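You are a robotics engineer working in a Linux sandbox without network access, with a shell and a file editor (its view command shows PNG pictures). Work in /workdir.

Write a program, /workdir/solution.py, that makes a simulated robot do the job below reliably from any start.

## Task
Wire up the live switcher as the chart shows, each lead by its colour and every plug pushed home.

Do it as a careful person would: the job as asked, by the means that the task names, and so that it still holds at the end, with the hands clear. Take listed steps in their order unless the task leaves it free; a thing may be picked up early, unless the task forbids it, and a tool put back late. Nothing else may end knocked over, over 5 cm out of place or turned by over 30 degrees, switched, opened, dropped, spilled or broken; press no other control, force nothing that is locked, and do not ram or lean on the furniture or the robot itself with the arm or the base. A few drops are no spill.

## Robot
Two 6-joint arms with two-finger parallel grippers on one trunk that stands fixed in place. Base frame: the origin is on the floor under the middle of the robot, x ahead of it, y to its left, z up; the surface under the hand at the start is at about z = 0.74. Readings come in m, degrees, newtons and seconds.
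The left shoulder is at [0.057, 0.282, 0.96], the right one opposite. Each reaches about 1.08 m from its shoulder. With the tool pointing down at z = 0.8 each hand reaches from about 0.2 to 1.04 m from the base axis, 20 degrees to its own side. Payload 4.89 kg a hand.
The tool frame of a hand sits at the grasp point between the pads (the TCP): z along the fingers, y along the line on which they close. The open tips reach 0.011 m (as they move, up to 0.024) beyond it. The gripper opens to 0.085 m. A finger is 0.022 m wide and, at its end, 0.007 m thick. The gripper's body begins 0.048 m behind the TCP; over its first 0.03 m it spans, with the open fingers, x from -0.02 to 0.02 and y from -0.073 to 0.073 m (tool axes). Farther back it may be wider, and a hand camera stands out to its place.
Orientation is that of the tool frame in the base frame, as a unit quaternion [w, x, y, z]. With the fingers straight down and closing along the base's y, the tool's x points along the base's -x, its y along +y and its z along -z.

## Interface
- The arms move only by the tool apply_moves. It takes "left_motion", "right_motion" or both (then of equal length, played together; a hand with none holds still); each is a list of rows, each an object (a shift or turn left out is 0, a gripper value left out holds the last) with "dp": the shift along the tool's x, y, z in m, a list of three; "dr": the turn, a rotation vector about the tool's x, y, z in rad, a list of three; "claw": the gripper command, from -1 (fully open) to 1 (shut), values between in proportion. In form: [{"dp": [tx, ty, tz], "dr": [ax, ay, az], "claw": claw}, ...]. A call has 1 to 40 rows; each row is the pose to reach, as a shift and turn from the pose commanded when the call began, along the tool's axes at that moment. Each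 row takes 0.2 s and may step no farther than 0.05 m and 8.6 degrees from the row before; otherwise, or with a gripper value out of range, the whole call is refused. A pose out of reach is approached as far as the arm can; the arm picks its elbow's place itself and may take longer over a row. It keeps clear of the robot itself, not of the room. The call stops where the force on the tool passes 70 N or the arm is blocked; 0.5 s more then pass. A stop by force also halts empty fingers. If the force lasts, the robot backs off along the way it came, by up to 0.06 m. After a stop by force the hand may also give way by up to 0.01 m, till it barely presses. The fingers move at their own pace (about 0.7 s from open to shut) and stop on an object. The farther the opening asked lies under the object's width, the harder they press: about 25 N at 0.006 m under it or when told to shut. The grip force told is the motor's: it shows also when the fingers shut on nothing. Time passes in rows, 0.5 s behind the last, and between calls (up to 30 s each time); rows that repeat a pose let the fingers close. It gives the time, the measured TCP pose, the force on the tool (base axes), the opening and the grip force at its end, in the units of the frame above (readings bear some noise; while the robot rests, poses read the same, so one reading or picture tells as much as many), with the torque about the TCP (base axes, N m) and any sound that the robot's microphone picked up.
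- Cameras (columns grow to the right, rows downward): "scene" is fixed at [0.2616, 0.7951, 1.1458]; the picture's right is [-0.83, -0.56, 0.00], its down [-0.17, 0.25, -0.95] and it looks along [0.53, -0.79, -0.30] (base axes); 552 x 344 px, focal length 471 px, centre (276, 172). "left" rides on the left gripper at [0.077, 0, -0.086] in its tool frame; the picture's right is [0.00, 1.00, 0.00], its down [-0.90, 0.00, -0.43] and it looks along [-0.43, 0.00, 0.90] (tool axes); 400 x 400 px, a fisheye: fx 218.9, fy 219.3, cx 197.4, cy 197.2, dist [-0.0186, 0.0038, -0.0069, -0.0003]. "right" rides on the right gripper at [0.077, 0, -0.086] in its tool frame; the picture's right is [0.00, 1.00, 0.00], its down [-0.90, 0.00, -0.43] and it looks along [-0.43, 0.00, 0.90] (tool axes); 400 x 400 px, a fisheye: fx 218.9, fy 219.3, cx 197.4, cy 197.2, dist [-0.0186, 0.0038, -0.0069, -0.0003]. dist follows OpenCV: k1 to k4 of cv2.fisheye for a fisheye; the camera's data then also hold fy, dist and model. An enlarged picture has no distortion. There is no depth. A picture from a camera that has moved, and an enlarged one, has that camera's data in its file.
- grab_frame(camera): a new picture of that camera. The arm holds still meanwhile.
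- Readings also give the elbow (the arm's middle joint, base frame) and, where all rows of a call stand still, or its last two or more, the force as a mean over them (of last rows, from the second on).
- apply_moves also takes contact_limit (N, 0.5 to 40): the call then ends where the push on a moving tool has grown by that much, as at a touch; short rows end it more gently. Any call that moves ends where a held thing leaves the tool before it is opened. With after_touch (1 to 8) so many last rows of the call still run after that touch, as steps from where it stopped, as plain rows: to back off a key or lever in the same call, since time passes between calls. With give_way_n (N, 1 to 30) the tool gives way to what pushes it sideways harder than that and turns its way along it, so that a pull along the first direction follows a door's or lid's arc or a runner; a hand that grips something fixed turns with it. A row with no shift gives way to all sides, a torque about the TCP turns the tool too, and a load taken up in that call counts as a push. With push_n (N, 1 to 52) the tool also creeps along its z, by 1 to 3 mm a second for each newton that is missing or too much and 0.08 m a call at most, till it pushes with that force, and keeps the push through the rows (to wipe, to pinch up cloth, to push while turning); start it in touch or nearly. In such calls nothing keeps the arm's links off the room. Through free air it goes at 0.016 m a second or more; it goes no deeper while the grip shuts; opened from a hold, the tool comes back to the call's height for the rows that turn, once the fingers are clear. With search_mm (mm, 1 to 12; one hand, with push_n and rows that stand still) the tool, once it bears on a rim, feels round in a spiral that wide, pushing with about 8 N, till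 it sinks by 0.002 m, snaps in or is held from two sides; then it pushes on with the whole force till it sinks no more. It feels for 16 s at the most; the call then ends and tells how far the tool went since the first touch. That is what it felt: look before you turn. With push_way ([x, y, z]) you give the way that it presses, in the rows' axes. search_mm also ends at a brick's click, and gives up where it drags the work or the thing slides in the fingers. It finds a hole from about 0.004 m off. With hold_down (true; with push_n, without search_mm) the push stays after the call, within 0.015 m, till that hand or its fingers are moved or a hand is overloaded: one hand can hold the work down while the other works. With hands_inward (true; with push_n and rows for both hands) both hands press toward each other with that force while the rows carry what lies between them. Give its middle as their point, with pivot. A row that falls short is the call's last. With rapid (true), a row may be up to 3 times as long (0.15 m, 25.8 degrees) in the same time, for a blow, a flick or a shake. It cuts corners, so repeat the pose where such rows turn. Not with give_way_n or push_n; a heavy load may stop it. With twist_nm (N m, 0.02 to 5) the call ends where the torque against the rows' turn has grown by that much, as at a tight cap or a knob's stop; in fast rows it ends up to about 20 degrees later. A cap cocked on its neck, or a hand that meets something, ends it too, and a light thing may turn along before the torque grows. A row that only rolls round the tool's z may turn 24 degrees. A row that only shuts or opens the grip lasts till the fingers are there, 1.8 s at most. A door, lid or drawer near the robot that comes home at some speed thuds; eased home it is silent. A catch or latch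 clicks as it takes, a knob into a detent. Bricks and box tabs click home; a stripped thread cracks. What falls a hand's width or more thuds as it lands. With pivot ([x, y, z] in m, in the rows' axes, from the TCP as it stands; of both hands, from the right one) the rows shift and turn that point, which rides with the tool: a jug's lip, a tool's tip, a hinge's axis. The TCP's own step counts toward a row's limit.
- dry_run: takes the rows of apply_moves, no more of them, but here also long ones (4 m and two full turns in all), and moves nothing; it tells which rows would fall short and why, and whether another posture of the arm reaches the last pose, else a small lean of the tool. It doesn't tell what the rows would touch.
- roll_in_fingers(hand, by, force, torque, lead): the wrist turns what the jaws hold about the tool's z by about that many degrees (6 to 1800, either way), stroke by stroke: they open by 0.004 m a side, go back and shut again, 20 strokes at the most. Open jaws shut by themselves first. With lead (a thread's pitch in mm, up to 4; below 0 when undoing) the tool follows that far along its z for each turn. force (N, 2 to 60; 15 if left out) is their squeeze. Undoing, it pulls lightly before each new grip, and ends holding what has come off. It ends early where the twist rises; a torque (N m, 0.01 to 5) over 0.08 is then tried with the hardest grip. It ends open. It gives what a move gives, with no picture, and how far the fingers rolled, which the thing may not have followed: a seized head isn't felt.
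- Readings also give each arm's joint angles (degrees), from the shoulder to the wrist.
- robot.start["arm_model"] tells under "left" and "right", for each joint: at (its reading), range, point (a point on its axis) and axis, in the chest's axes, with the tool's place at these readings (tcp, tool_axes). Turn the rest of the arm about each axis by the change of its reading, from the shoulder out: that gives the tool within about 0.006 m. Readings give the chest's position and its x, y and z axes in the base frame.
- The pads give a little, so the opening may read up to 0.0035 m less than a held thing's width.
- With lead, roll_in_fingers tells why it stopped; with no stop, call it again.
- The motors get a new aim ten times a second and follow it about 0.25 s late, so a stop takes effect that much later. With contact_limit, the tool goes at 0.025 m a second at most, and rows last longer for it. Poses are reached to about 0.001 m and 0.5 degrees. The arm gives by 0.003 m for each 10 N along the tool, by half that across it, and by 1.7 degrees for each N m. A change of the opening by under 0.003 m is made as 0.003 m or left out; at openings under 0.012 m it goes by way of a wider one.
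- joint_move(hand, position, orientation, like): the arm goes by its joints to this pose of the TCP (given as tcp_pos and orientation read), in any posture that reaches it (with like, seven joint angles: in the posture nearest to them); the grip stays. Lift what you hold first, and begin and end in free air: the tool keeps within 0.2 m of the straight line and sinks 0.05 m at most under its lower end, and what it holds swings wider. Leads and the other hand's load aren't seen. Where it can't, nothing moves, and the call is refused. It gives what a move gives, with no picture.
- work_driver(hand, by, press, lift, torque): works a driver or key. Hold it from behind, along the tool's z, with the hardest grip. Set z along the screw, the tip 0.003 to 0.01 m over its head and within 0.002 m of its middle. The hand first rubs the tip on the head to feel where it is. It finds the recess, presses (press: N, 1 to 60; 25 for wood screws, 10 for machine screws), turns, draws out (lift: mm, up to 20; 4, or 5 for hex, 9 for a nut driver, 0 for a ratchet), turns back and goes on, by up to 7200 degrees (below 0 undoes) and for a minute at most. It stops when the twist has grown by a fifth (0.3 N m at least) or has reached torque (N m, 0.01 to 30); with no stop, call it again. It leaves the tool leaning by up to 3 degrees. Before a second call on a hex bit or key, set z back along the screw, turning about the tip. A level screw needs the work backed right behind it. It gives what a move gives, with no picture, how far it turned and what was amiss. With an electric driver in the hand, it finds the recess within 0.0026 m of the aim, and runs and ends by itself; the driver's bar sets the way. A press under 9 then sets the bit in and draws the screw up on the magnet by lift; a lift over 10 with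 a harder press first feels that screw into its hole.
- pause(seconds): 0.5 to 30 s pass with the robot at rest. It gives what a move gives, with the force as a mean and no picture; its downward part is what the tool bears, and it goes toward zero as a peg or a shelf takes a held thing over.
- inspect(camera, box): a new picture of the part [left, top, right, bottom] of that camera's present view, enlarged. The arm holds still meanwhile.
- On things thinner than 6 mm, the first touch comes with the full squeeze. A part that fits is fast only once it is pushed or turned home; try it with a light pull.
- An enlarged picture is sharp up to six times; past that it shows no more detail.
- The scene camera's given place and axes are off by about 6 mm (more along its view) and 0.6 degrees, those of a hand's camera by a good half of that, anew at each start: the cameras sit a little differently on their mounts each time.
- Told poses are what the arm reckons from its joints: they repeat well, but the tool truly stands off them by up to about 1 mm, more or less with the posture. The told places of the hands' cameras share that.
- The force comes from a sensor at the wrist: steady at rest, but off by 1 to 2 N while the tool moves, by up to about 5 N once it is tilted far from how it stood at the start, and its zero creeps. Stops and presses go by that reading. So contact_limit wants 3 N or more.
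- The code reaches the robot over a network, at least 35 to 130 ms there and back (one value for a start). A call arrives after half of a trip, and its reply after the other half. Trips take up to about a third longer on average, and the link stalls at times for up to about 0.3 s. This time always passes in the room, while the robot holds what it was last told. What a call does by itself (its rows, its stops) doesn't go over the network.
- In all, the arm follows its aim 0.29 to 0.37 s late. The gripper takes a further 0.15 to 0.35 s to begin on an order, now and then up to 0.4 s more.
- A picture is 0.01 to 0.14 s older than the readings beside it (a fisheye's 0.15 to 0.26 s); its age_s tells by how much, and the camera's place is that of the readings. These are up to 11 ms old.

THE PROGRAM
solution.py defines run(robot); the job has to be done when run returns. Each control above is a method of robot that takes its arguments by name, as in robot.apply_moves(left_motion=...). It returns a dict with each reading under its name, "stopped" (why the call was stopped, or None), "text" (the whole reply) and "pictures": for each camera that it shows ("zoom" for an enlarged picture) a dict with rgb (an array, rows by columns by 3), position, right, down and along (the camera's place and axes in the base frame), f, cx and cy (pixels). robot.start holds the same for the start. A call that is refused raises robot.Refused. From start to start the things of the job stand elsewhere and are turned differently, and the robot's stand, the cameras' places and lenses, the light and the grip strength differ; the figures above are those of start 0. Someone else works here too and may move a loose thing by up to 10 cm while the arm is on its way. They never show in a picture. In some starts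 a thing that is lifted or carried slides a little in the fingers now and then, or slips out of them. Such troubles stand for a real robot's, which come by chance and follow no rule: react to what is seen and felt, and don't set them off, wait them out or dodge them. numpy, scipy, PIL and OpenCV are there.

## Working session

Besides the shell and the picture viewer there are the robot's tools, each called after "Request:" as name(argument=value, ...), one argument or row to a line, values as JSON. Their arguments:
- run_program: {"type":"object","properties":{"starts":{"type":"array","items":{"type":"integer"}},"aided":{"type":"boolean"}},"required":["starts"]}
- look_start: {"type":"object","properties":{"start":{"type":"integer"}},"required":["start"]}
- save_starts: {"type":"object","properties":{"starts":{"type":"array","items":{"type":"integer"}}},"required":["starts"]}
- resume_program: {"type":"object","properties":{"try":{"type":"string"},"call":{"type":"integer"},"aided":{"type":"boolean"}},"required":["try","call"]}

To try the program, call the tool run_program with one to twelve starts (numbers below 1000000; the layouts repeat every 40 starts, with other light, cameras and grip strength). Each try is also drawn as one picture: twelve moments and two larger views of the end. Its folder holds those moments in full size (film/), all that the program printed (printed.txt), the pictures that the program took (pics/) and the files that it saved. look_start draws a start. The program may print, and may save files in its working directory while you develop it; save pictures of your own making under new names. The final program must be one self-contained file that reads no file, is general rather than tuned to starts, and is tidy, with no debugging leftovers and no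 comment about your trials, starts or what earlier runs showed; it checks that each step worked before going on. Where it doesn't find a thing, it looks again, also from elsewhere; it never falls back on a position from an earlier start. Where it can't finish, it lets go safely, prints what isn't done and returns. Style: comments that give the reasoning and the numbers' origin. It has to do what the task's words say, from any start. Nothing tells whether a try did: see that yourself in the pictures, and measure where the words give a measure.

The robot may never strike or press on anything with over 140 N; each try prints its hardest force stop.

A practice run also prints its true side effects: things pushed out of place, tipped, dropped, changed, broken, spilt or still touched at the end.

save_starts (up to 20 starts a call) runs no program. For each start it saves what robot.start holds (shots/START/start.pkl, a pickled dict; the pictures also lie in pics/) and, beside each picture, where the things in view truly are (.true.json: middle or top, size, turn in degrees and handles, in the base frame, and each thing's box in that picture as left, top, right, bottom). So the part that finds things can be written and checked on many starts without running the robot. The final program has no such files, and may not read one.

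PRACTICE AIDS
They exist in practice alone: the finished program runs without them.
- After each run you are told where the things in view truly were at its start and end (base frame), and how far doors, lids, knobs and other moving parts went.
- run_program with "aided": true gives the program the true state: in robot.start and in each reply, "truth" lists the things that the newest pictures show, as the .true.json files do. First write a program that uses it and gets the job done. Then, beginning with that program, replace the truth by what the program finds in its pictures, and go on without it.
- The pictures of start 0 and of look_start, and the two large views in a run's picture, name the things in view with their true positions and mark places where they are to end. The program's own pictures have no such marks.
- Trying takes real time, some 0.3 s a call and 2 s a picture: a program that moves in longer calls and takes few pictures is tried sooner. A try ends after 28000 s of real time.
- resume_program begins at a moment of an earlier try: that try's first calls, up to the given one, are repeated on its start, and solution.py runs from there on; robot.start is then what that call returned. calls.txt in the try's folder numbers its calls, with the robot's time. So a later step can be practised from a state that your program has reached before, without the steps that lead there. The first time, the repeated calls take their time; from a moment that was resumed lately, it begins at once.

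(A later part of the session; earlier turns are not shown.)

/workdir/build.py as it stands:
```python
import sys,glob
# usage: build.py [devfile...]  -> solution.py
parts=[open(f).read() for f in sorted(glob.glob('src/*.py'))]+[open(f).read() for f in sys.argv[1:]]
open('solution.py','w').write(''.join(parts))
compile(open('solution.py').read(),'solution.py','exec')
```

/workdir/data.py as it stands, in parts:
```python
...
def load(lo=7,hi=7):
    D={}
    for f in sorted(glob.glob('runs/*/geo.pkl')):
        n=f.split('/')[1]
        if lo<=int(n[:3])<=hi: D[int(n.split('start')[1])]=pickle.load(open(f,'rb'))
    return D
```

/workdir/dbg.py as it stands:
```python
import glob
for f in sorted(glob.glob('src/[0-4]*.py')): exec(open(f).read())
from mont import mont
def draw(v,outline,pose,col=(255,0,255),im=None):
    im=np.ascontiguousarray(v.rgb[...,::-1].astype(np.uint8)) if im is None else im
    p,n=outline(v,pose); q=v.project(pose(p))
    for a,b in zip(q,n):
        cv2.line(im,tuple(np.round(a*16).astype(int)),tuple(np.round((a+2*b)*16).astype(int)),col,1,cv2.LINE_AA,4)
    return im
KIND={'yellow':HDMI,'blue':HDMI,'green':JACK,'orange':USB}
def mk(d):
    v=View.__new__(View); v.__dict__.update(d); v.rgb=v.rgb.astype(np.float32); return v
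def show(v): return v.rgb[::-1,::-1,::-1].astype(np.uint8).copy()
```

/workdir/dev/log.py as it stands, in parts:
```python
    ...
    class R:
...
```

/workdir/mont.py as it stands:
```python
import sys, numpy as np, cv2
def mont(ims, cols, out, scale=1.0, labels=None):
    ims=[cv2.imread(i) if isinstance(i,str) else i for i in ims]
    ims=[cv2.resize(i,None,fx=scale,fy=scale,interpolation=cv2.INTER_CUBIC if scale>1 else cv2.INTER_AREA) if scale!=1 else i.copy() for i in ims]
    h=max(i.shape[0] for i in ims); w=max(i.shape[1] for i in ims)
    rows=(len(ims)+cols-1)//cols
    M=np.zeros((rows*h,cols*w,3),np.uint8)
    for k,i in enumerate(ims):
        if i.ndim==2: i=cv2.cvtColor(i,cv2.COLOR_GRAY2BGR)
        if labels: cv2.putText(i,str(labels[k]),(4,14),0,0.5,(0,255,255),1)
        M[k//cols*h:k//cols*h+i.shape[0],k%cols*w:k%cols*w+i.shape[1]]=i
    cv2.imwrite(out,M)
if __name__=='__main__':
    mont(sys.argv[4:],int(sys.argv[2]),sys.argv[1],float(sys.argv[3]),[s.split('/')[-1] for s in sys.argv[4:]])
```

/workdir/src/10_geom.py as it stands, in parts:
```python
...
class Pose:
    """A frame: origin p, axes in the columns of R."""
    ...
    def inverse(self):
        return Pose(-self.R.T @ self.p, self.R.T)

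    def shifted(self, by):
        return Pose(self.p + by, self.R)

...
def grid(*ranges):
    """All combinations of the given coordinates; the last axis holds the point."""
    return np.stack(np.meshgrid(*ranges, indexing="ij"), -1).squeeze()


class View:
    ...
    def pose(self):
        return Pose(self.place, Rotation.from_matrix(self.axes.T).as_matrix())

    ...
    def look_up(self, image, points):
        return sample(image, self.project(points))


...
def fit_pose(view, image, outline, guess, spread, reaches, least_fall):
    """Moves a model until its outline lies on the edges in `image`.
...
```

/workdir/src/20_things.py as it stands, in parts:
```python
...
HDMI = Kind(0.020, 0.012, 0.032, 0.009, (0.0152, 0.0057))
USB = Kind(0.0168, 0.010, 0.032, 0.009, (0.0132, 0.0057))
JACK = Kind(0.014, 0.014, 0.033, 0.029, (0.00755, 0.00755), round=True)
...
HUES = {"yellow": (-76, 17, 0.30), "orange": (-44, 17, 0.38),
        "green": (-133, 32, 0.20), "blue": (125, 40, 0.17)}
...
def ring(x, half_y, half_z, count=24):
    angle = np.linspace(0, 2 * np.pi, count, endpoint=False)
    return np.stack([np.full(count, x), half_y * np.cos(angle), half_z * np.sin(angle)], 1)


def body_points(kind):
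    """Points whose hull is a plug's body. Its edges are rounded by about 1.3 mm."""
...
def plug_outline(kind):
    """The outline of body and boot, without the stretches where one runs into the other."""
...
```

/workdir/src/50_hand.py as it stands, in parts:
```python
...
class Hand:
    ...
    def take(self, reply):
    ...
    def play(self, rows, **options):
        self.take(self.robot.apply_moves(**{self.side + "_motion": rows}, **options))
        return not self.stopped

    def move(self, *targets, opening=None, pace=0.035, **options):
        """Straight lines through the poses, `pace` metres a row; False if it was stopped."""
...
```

View /workdir/v/b.png

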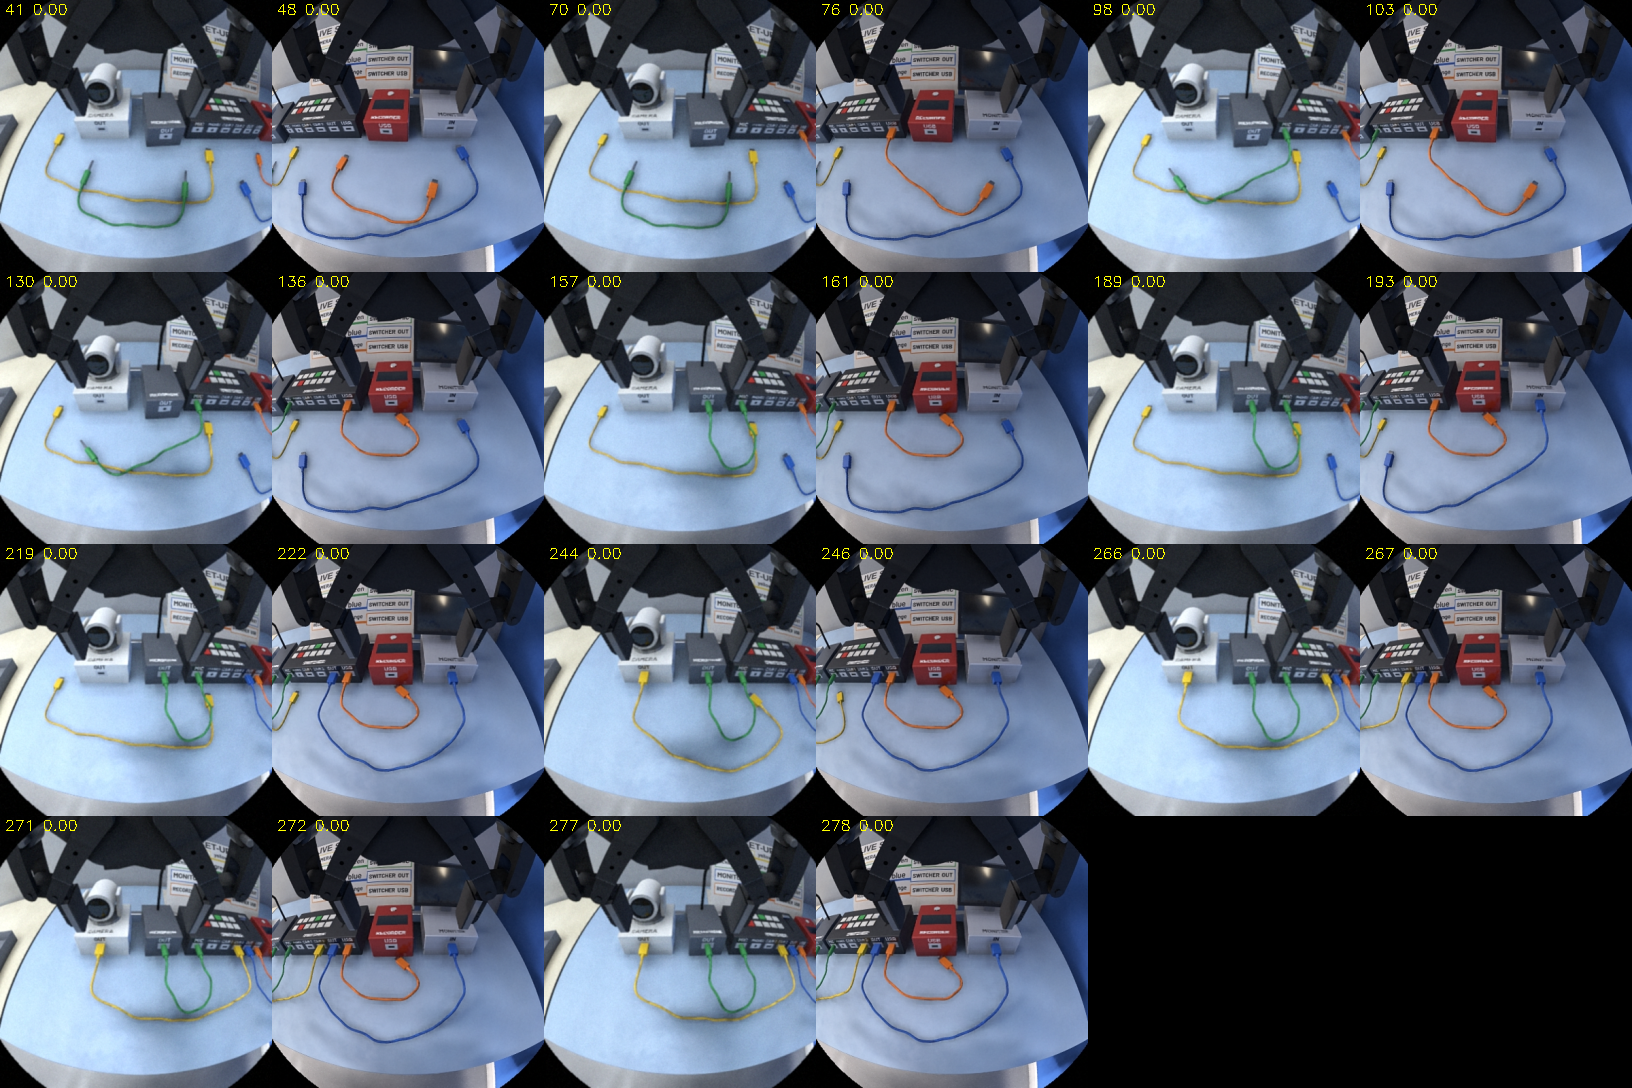

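View /workdir/v/a.png

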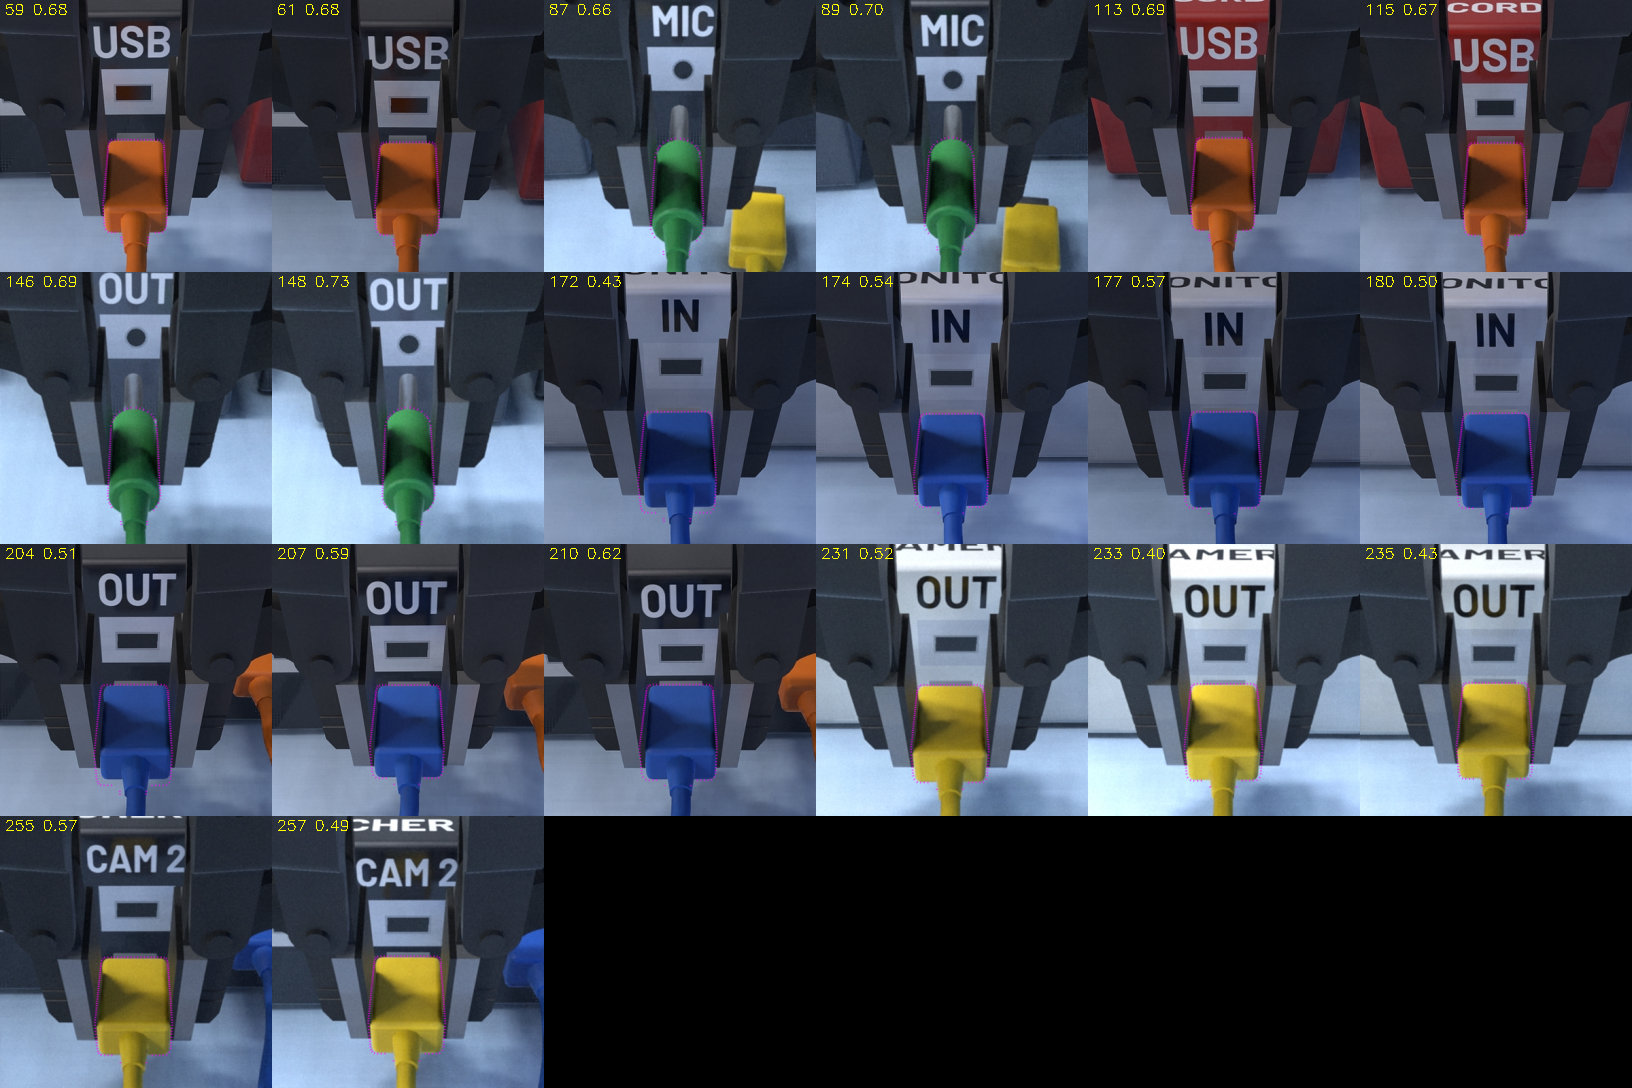

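```bash
cd /workdir && sed -n '58,68p' runs/012_start0/calls.txt | cut -c1-200; cat > dev/tol.py <<'E'

def run(robot):
    h=Hand.__new__(Hand); h.robot=robot; h.side='right'; h.heard_snap=False; h.take(robot.start)
    P=h.pose; print(P.p)
    base=Pose([P.p[0]+0.017,P.p[1],P.p[2]],P.R)
    for dy,dz in [(0,z) for z in (-4,-3,-2,-1.5,-1,-.5,0,.5,1,1.5,2,3,4)]+[(y,0) for y in (-3,-2,-1.5,-1,-.5,.5,1,1.5,2,3)]:
        s=base.shifted([0,dy/1000,dz/1000]); h.move(s); h.move(s); a=h.pose.p
        h.move(s.shifted([0.013,0,0]),pace=0.001,contact_limit=3)
        print(dy,dz,((a-base.p)*1000).round(1),'->',((h.pose.p-base.p)*1000).round(1),h.force,h.heard_snap)
        if h.heard_snap: break
        h.move(h.pose.shifted([-0.008,0,0]))
E
python3 build.py dev/tol.py
```

```text
58 54.1 s apply_moves
59 54.1 s inspect
60 55.9 s apply_moves
61 56.0 s inspect
62 58.2 s apply_moves
63 59.7 s apply_moves
64 61.6 s apply_moves
65 67.5 s apply_moves
66 70.1 s apply_moves
67 72.2 s apply_moves
68 73.7 s apply_moves
```

Request:
resume_program(
  try="012_start0",
  call=60,
  aided=true,
)

```text
start 0: the program ran to its end; ended at 227 s after 92 calls; force stops 0; side effects: sw orange lead a is still touched; picture: runs/013_start0/film.png
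truly, at the start (base frame, m): yellow lead middle [0.72, 0.262, 0.743]; yellow plug middle [0.843, 0.443, 0.746], turned -97.0 degrees; yellow plug middle [0.792, 0.056, 0.746], turned -97.0 degrees; green lead middle [0.66, 0.249, 0.744]; green plug middle [0.749, 0.338, 0.747], turned -101.0 degrees; green plug middle [0.723, 0.132, 0.747], turned -101.0 degrees; blue lead middle [0.65, -0.238, 0.743]; blue plug middle [0.694, -0.024, 0.746], turned -74.0 degrees; blue plug middle [0.799, -0.399, 0.746], turned -75.0 degrees; orange lead middle [0.679, -0.197, 0.743]; orange plug middle [0.772, -0.116, 0.745], turned -108.0 degrees; orange plug middle [0.712, -0.318, 0.745], turned -108.0 degrees; desk microphone middle [0.897, 0.172, 0.872], turned -86.0 degrees; remote camera middle [0.92, 0.315, 0.817], turned -90.0 degrees; recorder middle [0.909, -0.223, 0.775], turned -92.0 degrees; monitor middle [0.919, -0.37, 0.842], turned -90.0 degrees
truly, at the end (base frame, m): yellow lead middle [0.72, 0.262, 0.743]; yellow plug middle [0.843, 0.443, 0.746], turned -97.0 degrees; yellow plug middle [0.792, 0.056, 0.746], turned -97.0 degrees; green lead middle [0.66, 0.249, 0.744]; green plug middle [0.749, 0.338, 0.747], turned -101.0 degrees; green plug middle [0.723, 0.132, 0.747], turned -101.0 degrees; blue lead middle [0.65, -0.239, 0.743]; blue plug middle [0.694, -0.024, 0.746], turned -74.0 degrees; blue plug middle [0.799, -0.399, 0.746], turned -75.0 degrees; orange lead middle [0.714, -0.217, 0.758]; orange plug middle [0.817, -0.122, 0.78], turned -89.0 degrees; orange plug middle [0.718, -0.35, 0.745], turned -128.0 degrees; recorder middle [0.909, -0.223, 0.775], turned -92.0 degrees; switcher middle [0.92, -0.021, 0.78], turned -90.0 degrees;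 desk microphone middle [0.897, 0.172, 0.872], turned -86.0 degrees; monitor middle [0.919, -0.37, 0.842], turned -90.0 degrees
[ 0.7936 -0.125   0.802 ]
0 -4 [ 0.  -0.2 -4.1] -> [ 6.7  0.1 -4.6] [-1.3  0.3 -0.5] False
0 -3 [ 0.9 -0.2 -3.4] -> [ 7.2  0.2 -2.2] [-1.3  0.1  1.3] False
0 -2 [-0.3  0.1 -1.6] -> [ 8.1  0.2 -2.1] [-0.8  0.6 -0.3] False
0 -1.5 [-0.6 -0.2 -1.8] -> [ 8.4  0.3 -1.9] [-1.   0.2 -0.6] False
0 -1 [-0.3  0.2 -1.1] -> [ 8.4 -0.1 -1.8] [-1.   0.3 -1.1] False
0 -0.5 [-0.7 -0.3 -0.2] -> [ 7.6 -0.5 -1.4] [-0.6  0.3 -1.5] False
0 0 [ 0.4 -0.1  0.4] -> [ 7.8  0.1 -1.4] [-0.9  0.  -0.4] False
0 0.5 [0.2 0.1 0.6] -> [ 8.7  0.3 -0.9] [-1.   0.  -0.8] False
0 1 [-0.1  0.   1.1] -> [ 8.6 -0.8 -0.3] [-0.6  0.  -3.1] False
0 1.5 [-0.3  0.1  1. ] -> [8.8 0.1 0.3] [-1.3  0.2 -2.6] False
0 2 [-0.2 -0.4  1.9] -> [8.9 0.1 0.7] [-1.1  0.1 -2.5] False
0 3 [ 0.1 -0.1  3.2] -> [ 8.7 -0.2  2.6] [-0.5  0.3 -1.2] False
0 4 [-0.5  0.2  4.5] -> [8.1 0.2 3.9] [-1.1  0.7 -1. ] False
-3 0 [ 0.2 -2.6 -0.4] -> [ 8.2 -2.8 -0.5] [-1.3  0.5 -0.6] False
-2 0 [-0.2 -1.9 -0.4] -> [ 8.7 -1.7  0.4] [-1.2  1.4 -0.6] False
-1.5 0 [-0.1 -1.5  0.4] -> [ 7.4 -1.3 -0.7] [ 0.1  0.9 -0.7] False
-1 0 [ 0.6 -0.7  0. ] -> [ 8.1 -0.7  0.3] [-0.6  0.4 -0.5] False
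-0.5 0 [-0.1  0.4  0. ] -> [ 9.1 -0.7  0.3] [-0.7  0.6 -0.7] False
0.5 0 [-0.6  0.7  0. ] -> [8.4 0.8 0.4] [-0.9  0.1 -0.4] False
1 0 [0.8 0.8 0.1] -> [7.9 0.7 0.4] [-0.9  0.2 -0.4] False
1.5 0 [ 0.5  1.9 -0.4] -> [ 7.9  1.7 -0.4] [-1.4  0.6 -0.9] False
2 0 [0.3 1.9 0.4] -> [8.  2.  0.3] [-1.6  0.6 -0.3] False
3 0 [-0.3  2.8  0.2] -> [ 8.   3.4 -0.3] [-0.5  0.7 -0.5] False
```

```bash
cd /workdir && cat > dev/tol.py <<'E'

def run(robot):
    h=Hand.__new__(Hand); h.robot=robot; h.side='right'; h.heard_snap=False; h.take(robot.start)
    P=h.pose
    base=Pose([P.p[0]+0.017,P.p[1],P.p[2]],P.R)
    def tr():
        T=robot.grab_frame(camera='right')['truth']
        return [(t['centre'],t['yaw'],t['tilt']) for t in T if (t['name']=='orange plug' and t['centre'][2]>.76)]+[t['centre'] for t in T if t['name']=='switcher']
    for dy,dz in [(0,3),(0,-5),(0,2),(0,-4),(3,-1),(0,1),(0,-3),(2,-1),(0,0),(0,-2)]:
        s=base.shifted([0,dy/1000,dz/1000]); h.move(s); h.move(s); a=h.pose.p; h.heard_snap=False
        h.move(s.shifted([0.013,0,0]),pace=0.001,contact_limit=3)
        h.play([{}]*10,push_n=20,push_way=(h.pose.R.T@[1,0,0]).tolist())
        print(dy,dz,((a-base.p)*1000).round(1),'->',((h.pose.p-base.p)*1000).round(1),h.force,h.heard_snap,tr())
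        if h.heard_snap:
            h.move(h.pose.shifted([-0.02,0,0]),pace=.002,contact_limit=4); print('   pull4',((h.pose.p-base.p)*1000).round(1),h.force,bool(h.stopped))
        h.move(h.pose.shifted([-0.02,0,0]),pace=.002,contact_limit=25); print('   out',((h.pose.p-base.p)*1000).round(1),h.force,bool(h.stopped))
        if h.stopped: break
E
python3 build.py dev/tol.py
```

```text
(no output)
```

Request:
resume_program(
  try="012_start0",
  call=60,
  aided=true,
)

```text
start 0: the program ran to its end; ended at 183 s after 63 calls; force stops 0; side effects: sw orange lead a is still touched; picture: runs/014_start0/film.png
truly, at the start (base frame, m): yellow lead middle [0.72, 0.262, 0.743]; yellow plug middle [0.843, 0.443, 0.746], turned -97.0 degrees; yellow plug middle [0.792, 0.056, 0.746], turned -97.0 degrees; green lead middle [0.66, 0.249, 0.744]; green plug middle [0.749, 0.338, 0.747], turned -101.0 degrees; green plug middle [0.723, 0.132, 0.747], turned -101.0 degrees; blue lead middle [0.65, -0.238, 0.743]; blue plug middle [0.694, -0.024, 0.746], turned -74.0 degrees; blue plug middle [0.799, -0.399, 0.746], turned -75.0 degrees; orange lead middle [0.679, -0.197, 0.743]; orange plug middle [0.772, -0.116, 0.745], turned -108.0 degrees; orange plug middle [0.712, -0.318, 0.745], turned -108.0 degrees; desk microphone middle [0.897, 0.172, 0.872], turned -86.0 degrees; remote camera middle [0.92, 0.315, 0.817], turned -90.0 degrees; recorder middle [0.909, -0.223, 0.775], turned -92.0 degrees; monitor middle [0.919, -0.37, 0.842], turned -90.0 degrees
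truly, at the end (base frame, m): yellow lead middle [0.72, 0.262, 0.743]; yellow plug middle [0.843, 0.443, 0.746], turned -97.0 degrees; yellow plug middle [0.792, 0.056, 0.746], turned -97.0 degrees; green lead middle [0.66, 0.249, 0.744]; green plug middle [0.749, 0.338, 0.747], turned -101.0 degrees; green plug middle [0.723, 0.132, 0.747], turned -101.0 degrees; blue lead middle [0.65, -0.239, 0.743]; blue plug middle [0.694, -0.024, 0.746], turned -74.0 degrees; blue plug middle [0.799, -0.399, 0.746], turned -75.0 degrees; orange lead middle [0.712, -0.22, 0.756]; orange plug middle [0.814, -0.125, 0.778], turned -89.0 degrees; orange plug middle [0.72, -0.351, 0.745], turned -124.0 degrees; recorder middle [0.909, -0.223, 0.775], turned -92.0 degrees; switcher middle [0.92, -0.02, 0.78], turned -90.0 degrees; desk microphone middle [0.897, 0.172, 0.872], turned -86.0 degrees; monitor middle [0.919, -0.37, 0.842], turned -90.0 degrees
0 3 [ 0.  -0.3  2.9] -> [8.2 0.7 3.7] [-20.7  -0.8   2.5] False [([0.825, -0.125, 0.784], -90.0, 91), [0.92, -0.02, 0.78]]
   out [-5.9 -0.2  2.9] [ 0.3  0.3 -0.2] False
0 -5 [ 0.2  0.1 -4.9] -> [ 7.9  0.1 -5.1] [-19.2  -2.    2.2] False [([0.825, -0.126, 0.775], -90.0, 91), [0.92, -0.02, 0.78]]
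   out [-5.8  0.  -5.3] [ 0.1  0.3 -0.1] False
0 2 [0.3 0.4 1.5] -> [8.2 0.4 2.2] [-21.1  -1.3   2.6] False [([0.825, -0.125, 0.782], -90.0, 91), [0.92, -0.02, 0.78]]
   out [-6.4  0.2  1.6] [ 0.3  0.6 -0.6] False
0 -4 [ 0.3 -0.4 -4. ] -> [ 8.2  0.4 -4.3] [-19.   -2.1   2.6] False [([0.825, -0.125, 0.776], -90.0, 91), [0.92, -0.02, 0.78]]
   out [-5.8  0.5 -4. ] [-0.1  0.6 -1.2] False
3 -1 [ 0.   2.7 -1. ] -> [ 8.2  3.4 -1.2] [-19.1  -2.3   2.6] False [([0.825, -0.122, 0.779], -89.0, 91), [0.92, -0.02, 0.78]]
   out [-6.   3.5 -1.7] [ 0.   0.6 -0.5] False
0 1 [ 0.  -0.1  0.9] -> [17.2 -0.3 -0.2] [-18.5  -2.2  -0.6] True [([0.834, -0.126, 0.78], -89.0, 90), [0.92, -0.02, 0.78]]
   pull4 [16.8 -0.4 -0.5] [-1.2  0.1 -2.9] True
   out [-3.4  0.   1.1] [-0.2  0.6 -1.1] False
0 -3 [-0.4 -0.3 -2.9] -> [ 8.3  0.2 -3.1] [-19.2  -2.7   2.6] False [([0.825, -0.125, 0.777], -90.0, 90), [0.92, -0.02, 0.78]]
   out [-5.6  0.3 -3.7] [ 0.2  0.4 -0.3] False
2 -1 [-0.5  2.1 -0.6] -> [ 8.4  2.3 -1.3] [-18.9  -2.5   2.8] False [([0.825, -0.123, 0.779], -89.0, 90), [0.92, -0.02, 0.78]]
   out [-5.8  2.  -2.3] [ 0.2  1.  -0.6] False
0 0 [0.4 0.5 0.5] -> [17.4  0.  -0.3] [-20.1  -1.1   2.9] True [([0.834, -0.126, 0.78], -89.0, 90), [0.92, -0.02, 0.78]]
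   pull4 [16.8 -0.2 -0.8] [-0.6  0.4 -0.5] True
   out [-3.1 -0.4 -0.1] [ 0.6  0.5 -0.6] False
0 -2 [ 0.6 -0.3 -2.3] -> [17.  -0.2 -0.6] [-13.   -2.1   4. ] True [([0.834, -0.126, 0.78], -89.0, 91), [0.92, -0.02, 0.78]]
   pull4 [16.5 -0.3 -1. ] [ 0.1 -0.2  0.4] True
   out [-3.2  0.6 -2.1] [-0.2  0.6 -0.5] False
```

```bash
cd /workdir
cat > t10.py <<'E'
from dbg import *
import pickle,sys
V=pickle.load(open('runs/012_start0/views.pkl','rb')); K={'HDMI':HDMI,'USB':USB,'JACK':JACK}
DC={'left':np.array([173.6,204.6,244]),'right':np.array([160.9,180.9,218])}
def chroma(rgb,dc,col):
    a=np.radians(HUES[col][0]); n=rgb/dc
    return (n[...,0]-n[...,1])*np.cos(a)+(n[...,2]-n[...,1])*np.sin(a)
ims=[];first=None;lastn=0
for t,n,d,k in V:
    if t!='held': continue
    v=mk(d); kind=K[k['kind']]; tool=Pose(*k['tool'])
    if n-lastn>10: first=Pose(*k['expected'])
    lastn=n
    col={'USB':'orange','JACK':'green'}.get(k['kind'],'blue' if 170<n<220 else 'yellow'); dc=DC['left' if col in('yellow','green') else 'right']
    c=chroma(v.rgb,dc,col); c=c/np.percentile(v.look_up(c,(tool*first)(body_points(kind)*.6)),70)
    out=[]
    for im,lf in ((c,.08),(np.sqrt(np.clip(c,0.02,1)),.08),(np.clip(c,0,.6),.06)):
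        po,sh=fit_pose(v,im.astype(np.float32),plug_outline(kind),tool*first,[0.003,0.0007,0.003,1e-6 if kind.round else .01,.06,.015],(0.003,0.002,0.001,0.0006,0.0004),lf)
        e=(tool*first).inverse()*po; out.append(f"{sh:.2f} {(e.p*1000).round(1)} p{np.degrees(Rotation.from_matrix(e.R).as_rotvec()[1]):.1f}")
        if len(out)==1: p0=po
    print(n,col[0],' | '.join(out))
    if n in(59,87,115,146,172,204,231,255): ims+=[cv2.resize(x[::-1,::-1][170:390,90:310],None,fx=1.8,fy=1.8) for x in (draw(v,plug_outline(kind),p0),cv2.cvtColor(np.uint8(np.clip(c*180+30,0,255)),cv2.COLOR_GRAY2BGR))]
mont(ims,4,'v/a.png')
E
python3 t10.py
```

```text
59 o 0.59 [ 0.1 -0.1  0.8] p0.5 | 0.63 [0.4 0.  0.5] p-0.4 | 0.72 [-0.2 -0.   1.1] p0.0
61 o 0.63 [ 0.1 -0.1  0.8] p0.5 | 0.59 [0.2 0.  0.7] p-0.2 | 0.74 [-0.3 -0.   1.2] p0.0
87 g 0.50 [ 0.4  0.2 -0.5] p0.4 | 0.57 [-0.5  0.2  0.3] p0.2 | 0.58 [-0.5  0.2  0.4] p0.5
89 g 0.51 [ 0.2  0.2 -0.4] p0.5 | 0.57 [-0.6  0.2  0.4] p0.4 | 0.56 [-0.6  0.2  0.4] p0.6
113 o 0.65 [0.7 0.1 0.9] p-0.8 | 0.58 [0.7 0.2 0.9] p-1.5 | 0.66 [-0.3  0.1  1.8] p-0.7
115 o 0.59 [0.7 0.  0.8] p-0.9 | 0.59 [0.4 0.1 1. ] p-1.3 | 0.64 [-0.5  0.   1.9] p-0.9
146 g 0.48 [ 0.5  0.1 -0.6] p-0.2 | 0.49 [-0.2  0.1 -0. ] p-0.4 | 0.56 [-0.2  0.2  0. ] p-0.6
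148 g 0.48 [ 0.9  0.2 -0.9] p-0.6 | 0.48 [ 0.   0.1 -0.1] p0.0 | 0.56 [ 0.1  0.3 -0.1] p-0.6
172 b 0.62 [ 2.7  0.1 -1.2] p0.2 | 0.72 [ 2.8  0.1 -1.3] p-0.2 | 0.68 [ 2.5  0.1 -1.2] p-0.4
174 b 0.58 [ 1.6  0.3 -0.4] p1.0 | 0.70 [ 2.7  0.1 -1.3] p-0.1 | 0.67 [ 2.4  0.1 -1.1] p-0.3
177 b 0.70 [ 3.5  0.1 -1.9] p-0.7 | 0.71 [ 2.5  0.1 -1.1] p-0.2 | 0.70 [ 2.2  0.2 -0.9] p-0.1
180 b 0.75 [ 2.8 -0.  -1.3] p0.1 | 0.70 [ 2.6  0.1 -1.2] p-0.1 | 0.71 [ 1.6  0.  -0.4] p0.4
204 b 0.54 [ 2.8 -0.1 -1.5] p0.2 | 0.68 [ 2.4 -0.  -1.2] p0.2 | 0.57 [ 1.4 -0.1 -0.4] p0.8
207 b 0.54 [ 1.7  0.3 -0.6] p1.0 | 0.58 [ 2.1 -0.  -0.9] p0.4 | 0.60 [ 1.4 -0.  -0.3] p0.8
210 b 0.54 [ 1.4  0.4 -0.4] p1.3 | 0.66 [ 2.9  0.2 -1.6] p-0.3 | 0.70 [ 2.4  0.1 -1.2] p-0.0
231 y 0.48 [ 1.1  0.  -0.9] p0.5 | 0.51 [ 0.4  0.  -0.4] p0.2 | 0.68 [ 0.9  0.2 -0.7] p-0.2
233 y 0.50 [ 1.   0.  -0.8] p0.6 | 0.54 [ 0.5  0.1 -0.4] p0.3 | 0.64 [ 1.   0.2 -0.7] p-0.1
235 y 0.45 [ 1.1  0.  -0.9] p0.3 | 0.51 [ 0.4  0.1 -0.3] p0.0 | 0.63 [ 0.9  0.2 -0.7] p-0.4
255 y 0.53 [ 0.9  0.  -0.9] p0.7 | 0.56 [ 0.1  0.1 -0.3] p0.5 | 0.74 [ 0.9  0.2 -0.9] p-0.0
257 y 0.58 [ 0.7  0.  -0.8] p0.6 | 0.64 [ 0.3  0.1 -0.4] p0.2 | 0.70 [ 0.6  0.2 -0.7] p-0.0
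```

View /workdir/v/a.png

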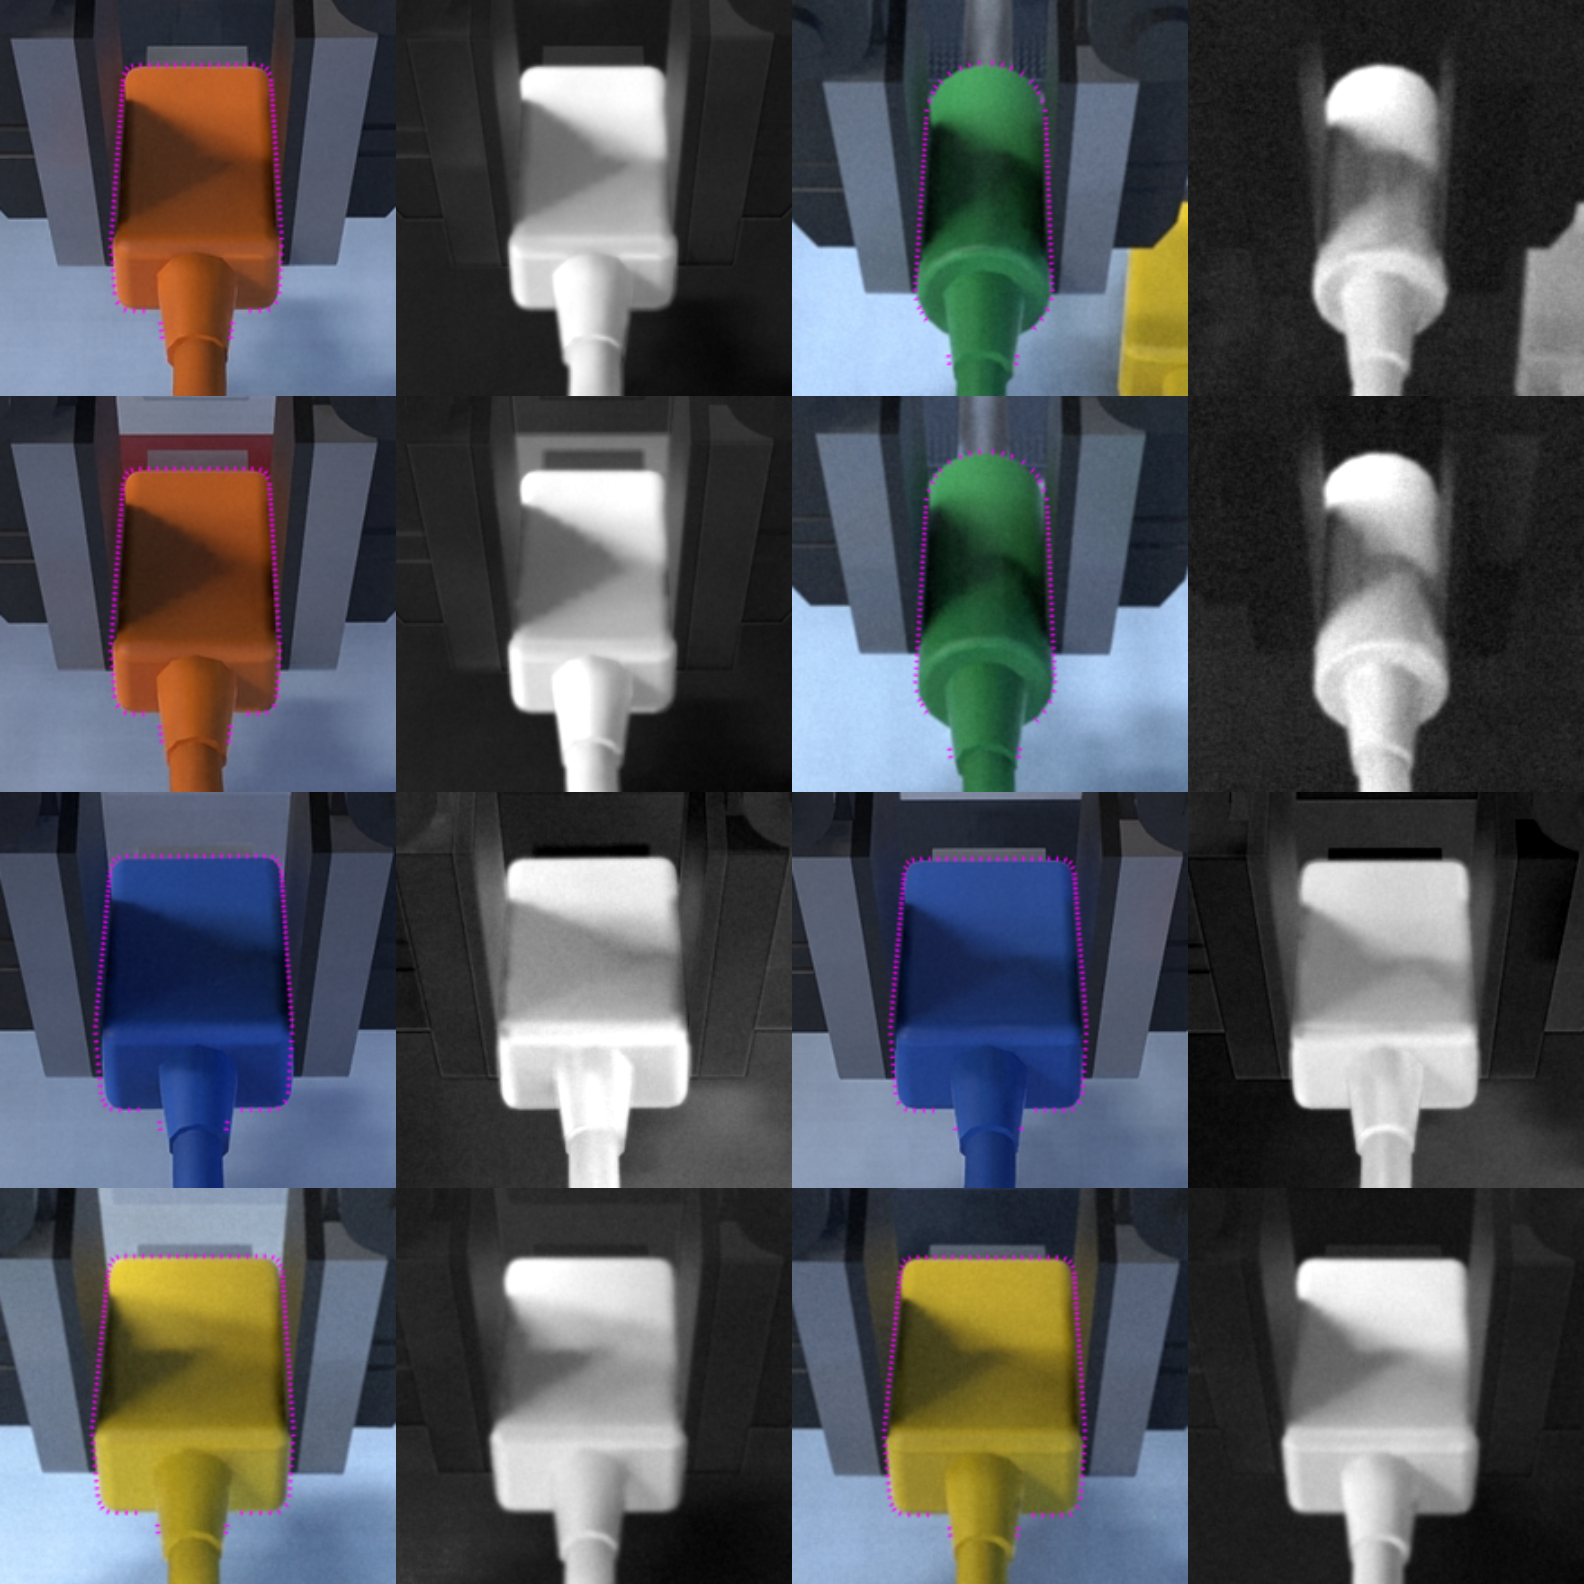

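```bash
cd /workdir && cat > t11.py <<'E'
from dbg import *
import dbg,pickle,sys,itertools,dataclasses
V=pickle.load(open('runs/012_start0/views.pkl','rb')); K={'HDMI':HDMI,'USB':USB,'JACK':JACK}
DC={'left':np.array([173.6,204.6,244]),'right':np.array([160.9,180.9,218])}
def chroma(rgb,dc,col):
    a=np.radians(HUES[col][0]); n=rgb/dc
    return (n[...,0]-n[...,1])*np.cos(a)+(n[...,2]-n[...,1])*np.sin(a)
def mkbody(rounding):
  def body_points(kind):
    ball = np.array([[np.cos(a)*np.cos(b),np.sin(a)*np.cos(b),np.sin(b)] for a in np.radians(range(0,360,30)) for b in np.radians((-90,-60,-30,0,30,60,90))])*rounding
    half = np.array([kind.length, kind.width, kind.height]) / 2 - rounding
    core = np.vstack([ring(side * half[0], half[1], half[2]) for side in (-1, 1)]) if kind.round else grid([-1, 1], [-1, 1], [-1, 1]).reshape(-1, 3) * half
    return (core[:, None] + ball).reshape(-1, 3)
  return body_points
J=[];first=None;lastn=0
for t,n,d,k in V:
    if t!='held': continue
    v=mk(d); kind=K[k['kind']]; tool=Pose(*k['tool'])
    if n-lastn>10: first=Pose(*k['expected']); new=True
    else: new=n in(177,210)
    lastn=n
    col={'USB':'orange','JACK':'green'}.get(k['kind'],'blue' if 170<n<220 else 'yellow'); dc=DC['left' if col in('yellow','green') else 'right']
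    c=chroma(v.rgb,dc,col); c=c/np.percentile(v.look_up(c,(tool*first)(body_points(kind)*.6)),70)
    if new: J.append((n,col,v,kind,tool*first,c.astype(np.float32)))
for rd,clip in itertools.product((.0013,.002),(.7,2)):
    dbg.body_points=mkbody(rd); out=[]
    for n,col,v,kind,g,c in J:
        o=plug_outline(kind)
        def outline(view,pose):
            p,nn=o(view,pose); keep=(np.abs(p[:,0])>kind.length/2-.004); return p[keep],nn[keep]
        po,sh=fit_pose(v,np.minimum(c,clip),outline,g,[0.003,0.0007,0.003,1e-6 if kind.round else .01,.06,.015],(0.003,0.002,0.001,0.0006,0.0004),.08)
        e=g.inverse()*po; out.append(f"{col[0]} {sh:.2f} {e.p[0]*1000:.1f},{e.p[2]*1000:.1f} p{np.degrees(Rotation.from_matrix(e.R).as_rotvec()[1]):.1f}")
    print(rd,clip,' | '.join(out))
E
python3 t11.py
```

```text
0.0013 0.7 o 0.91 -0.3,1.2 p0.6 | g 0.85 -0.2,0.0 p0.7 | o 0.91 -0.3,1.8 p-0.4 | g 0.81 0.2,-0.2 p-0.3 | b 0.85 0.8,0.2 p1.2 | b 0.83 0.6,0.4 p1.2 | b 0.84 1.7,-0.7 p0.6 | b 0.81 1.5,-0.5 p0.7 | y 0.69 0.8,-0.6 p0.1 | y 0.91 0.6,-0.7 p0.3
0.0013 2 o 0.91 0.6,0.4 p0.5 | g 0.85 0.4,-0.5 p0.9 | o 0.89 0.6,1.0 p-0.5 | g 0.81 0.5,-0.5 p0.3 | b 0.81 1.8,-0.6 p0.9 | b 0.83 2.0,-0.7 p0.8 | b 0.82 2.7,-1.5 p0.3 | b 0.76 2.5,-1.3 p0.5 | y 0.69 1.2,-1.0 p0.4 | y 0.79 0.9,-1.0 p0.7
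0.002 0.7 o 0.97 -1.6,2.0 p-0.8 | g 0.89 -0.7,0.5 p-0.7 | o 0.95 -2.0,2.9 p-1.5 | g 0.83 -0.7,0.5 p-1.5 | b 0.90 -0.5,1.1 p0.1 | b 0.94 -0.3,1.0 p-0.1 | b 0.91 0.9,-0.1 p-0.7 | b 0.91 0.8,-0.0 p-0.7 | y 0.90 0.3,-0.3 p-1.4 | y 0.93 -0.1,-0.2 p-1.1
0.002 2 o 0.92 -1.0,1.5 p-0.7 | g 0.83 -0.4,0.1 p-0.4 | o 0.93 -1.3,2.4 p-1.3 | g 0.72 -0.3,0.1 p-1.0 | b 0.96 1.0,-0.0 p-0.5 | b 0.96 1.1,-0.1 p-0.8 | b 0.87 1.8,-0.9 p-1.0 | b 0.83 1.7,-0.7 p-0.8 | y 0.81 0.6,-0.6 p-1.0 | y 0.87 0.3,-0.5 p-0.8
```

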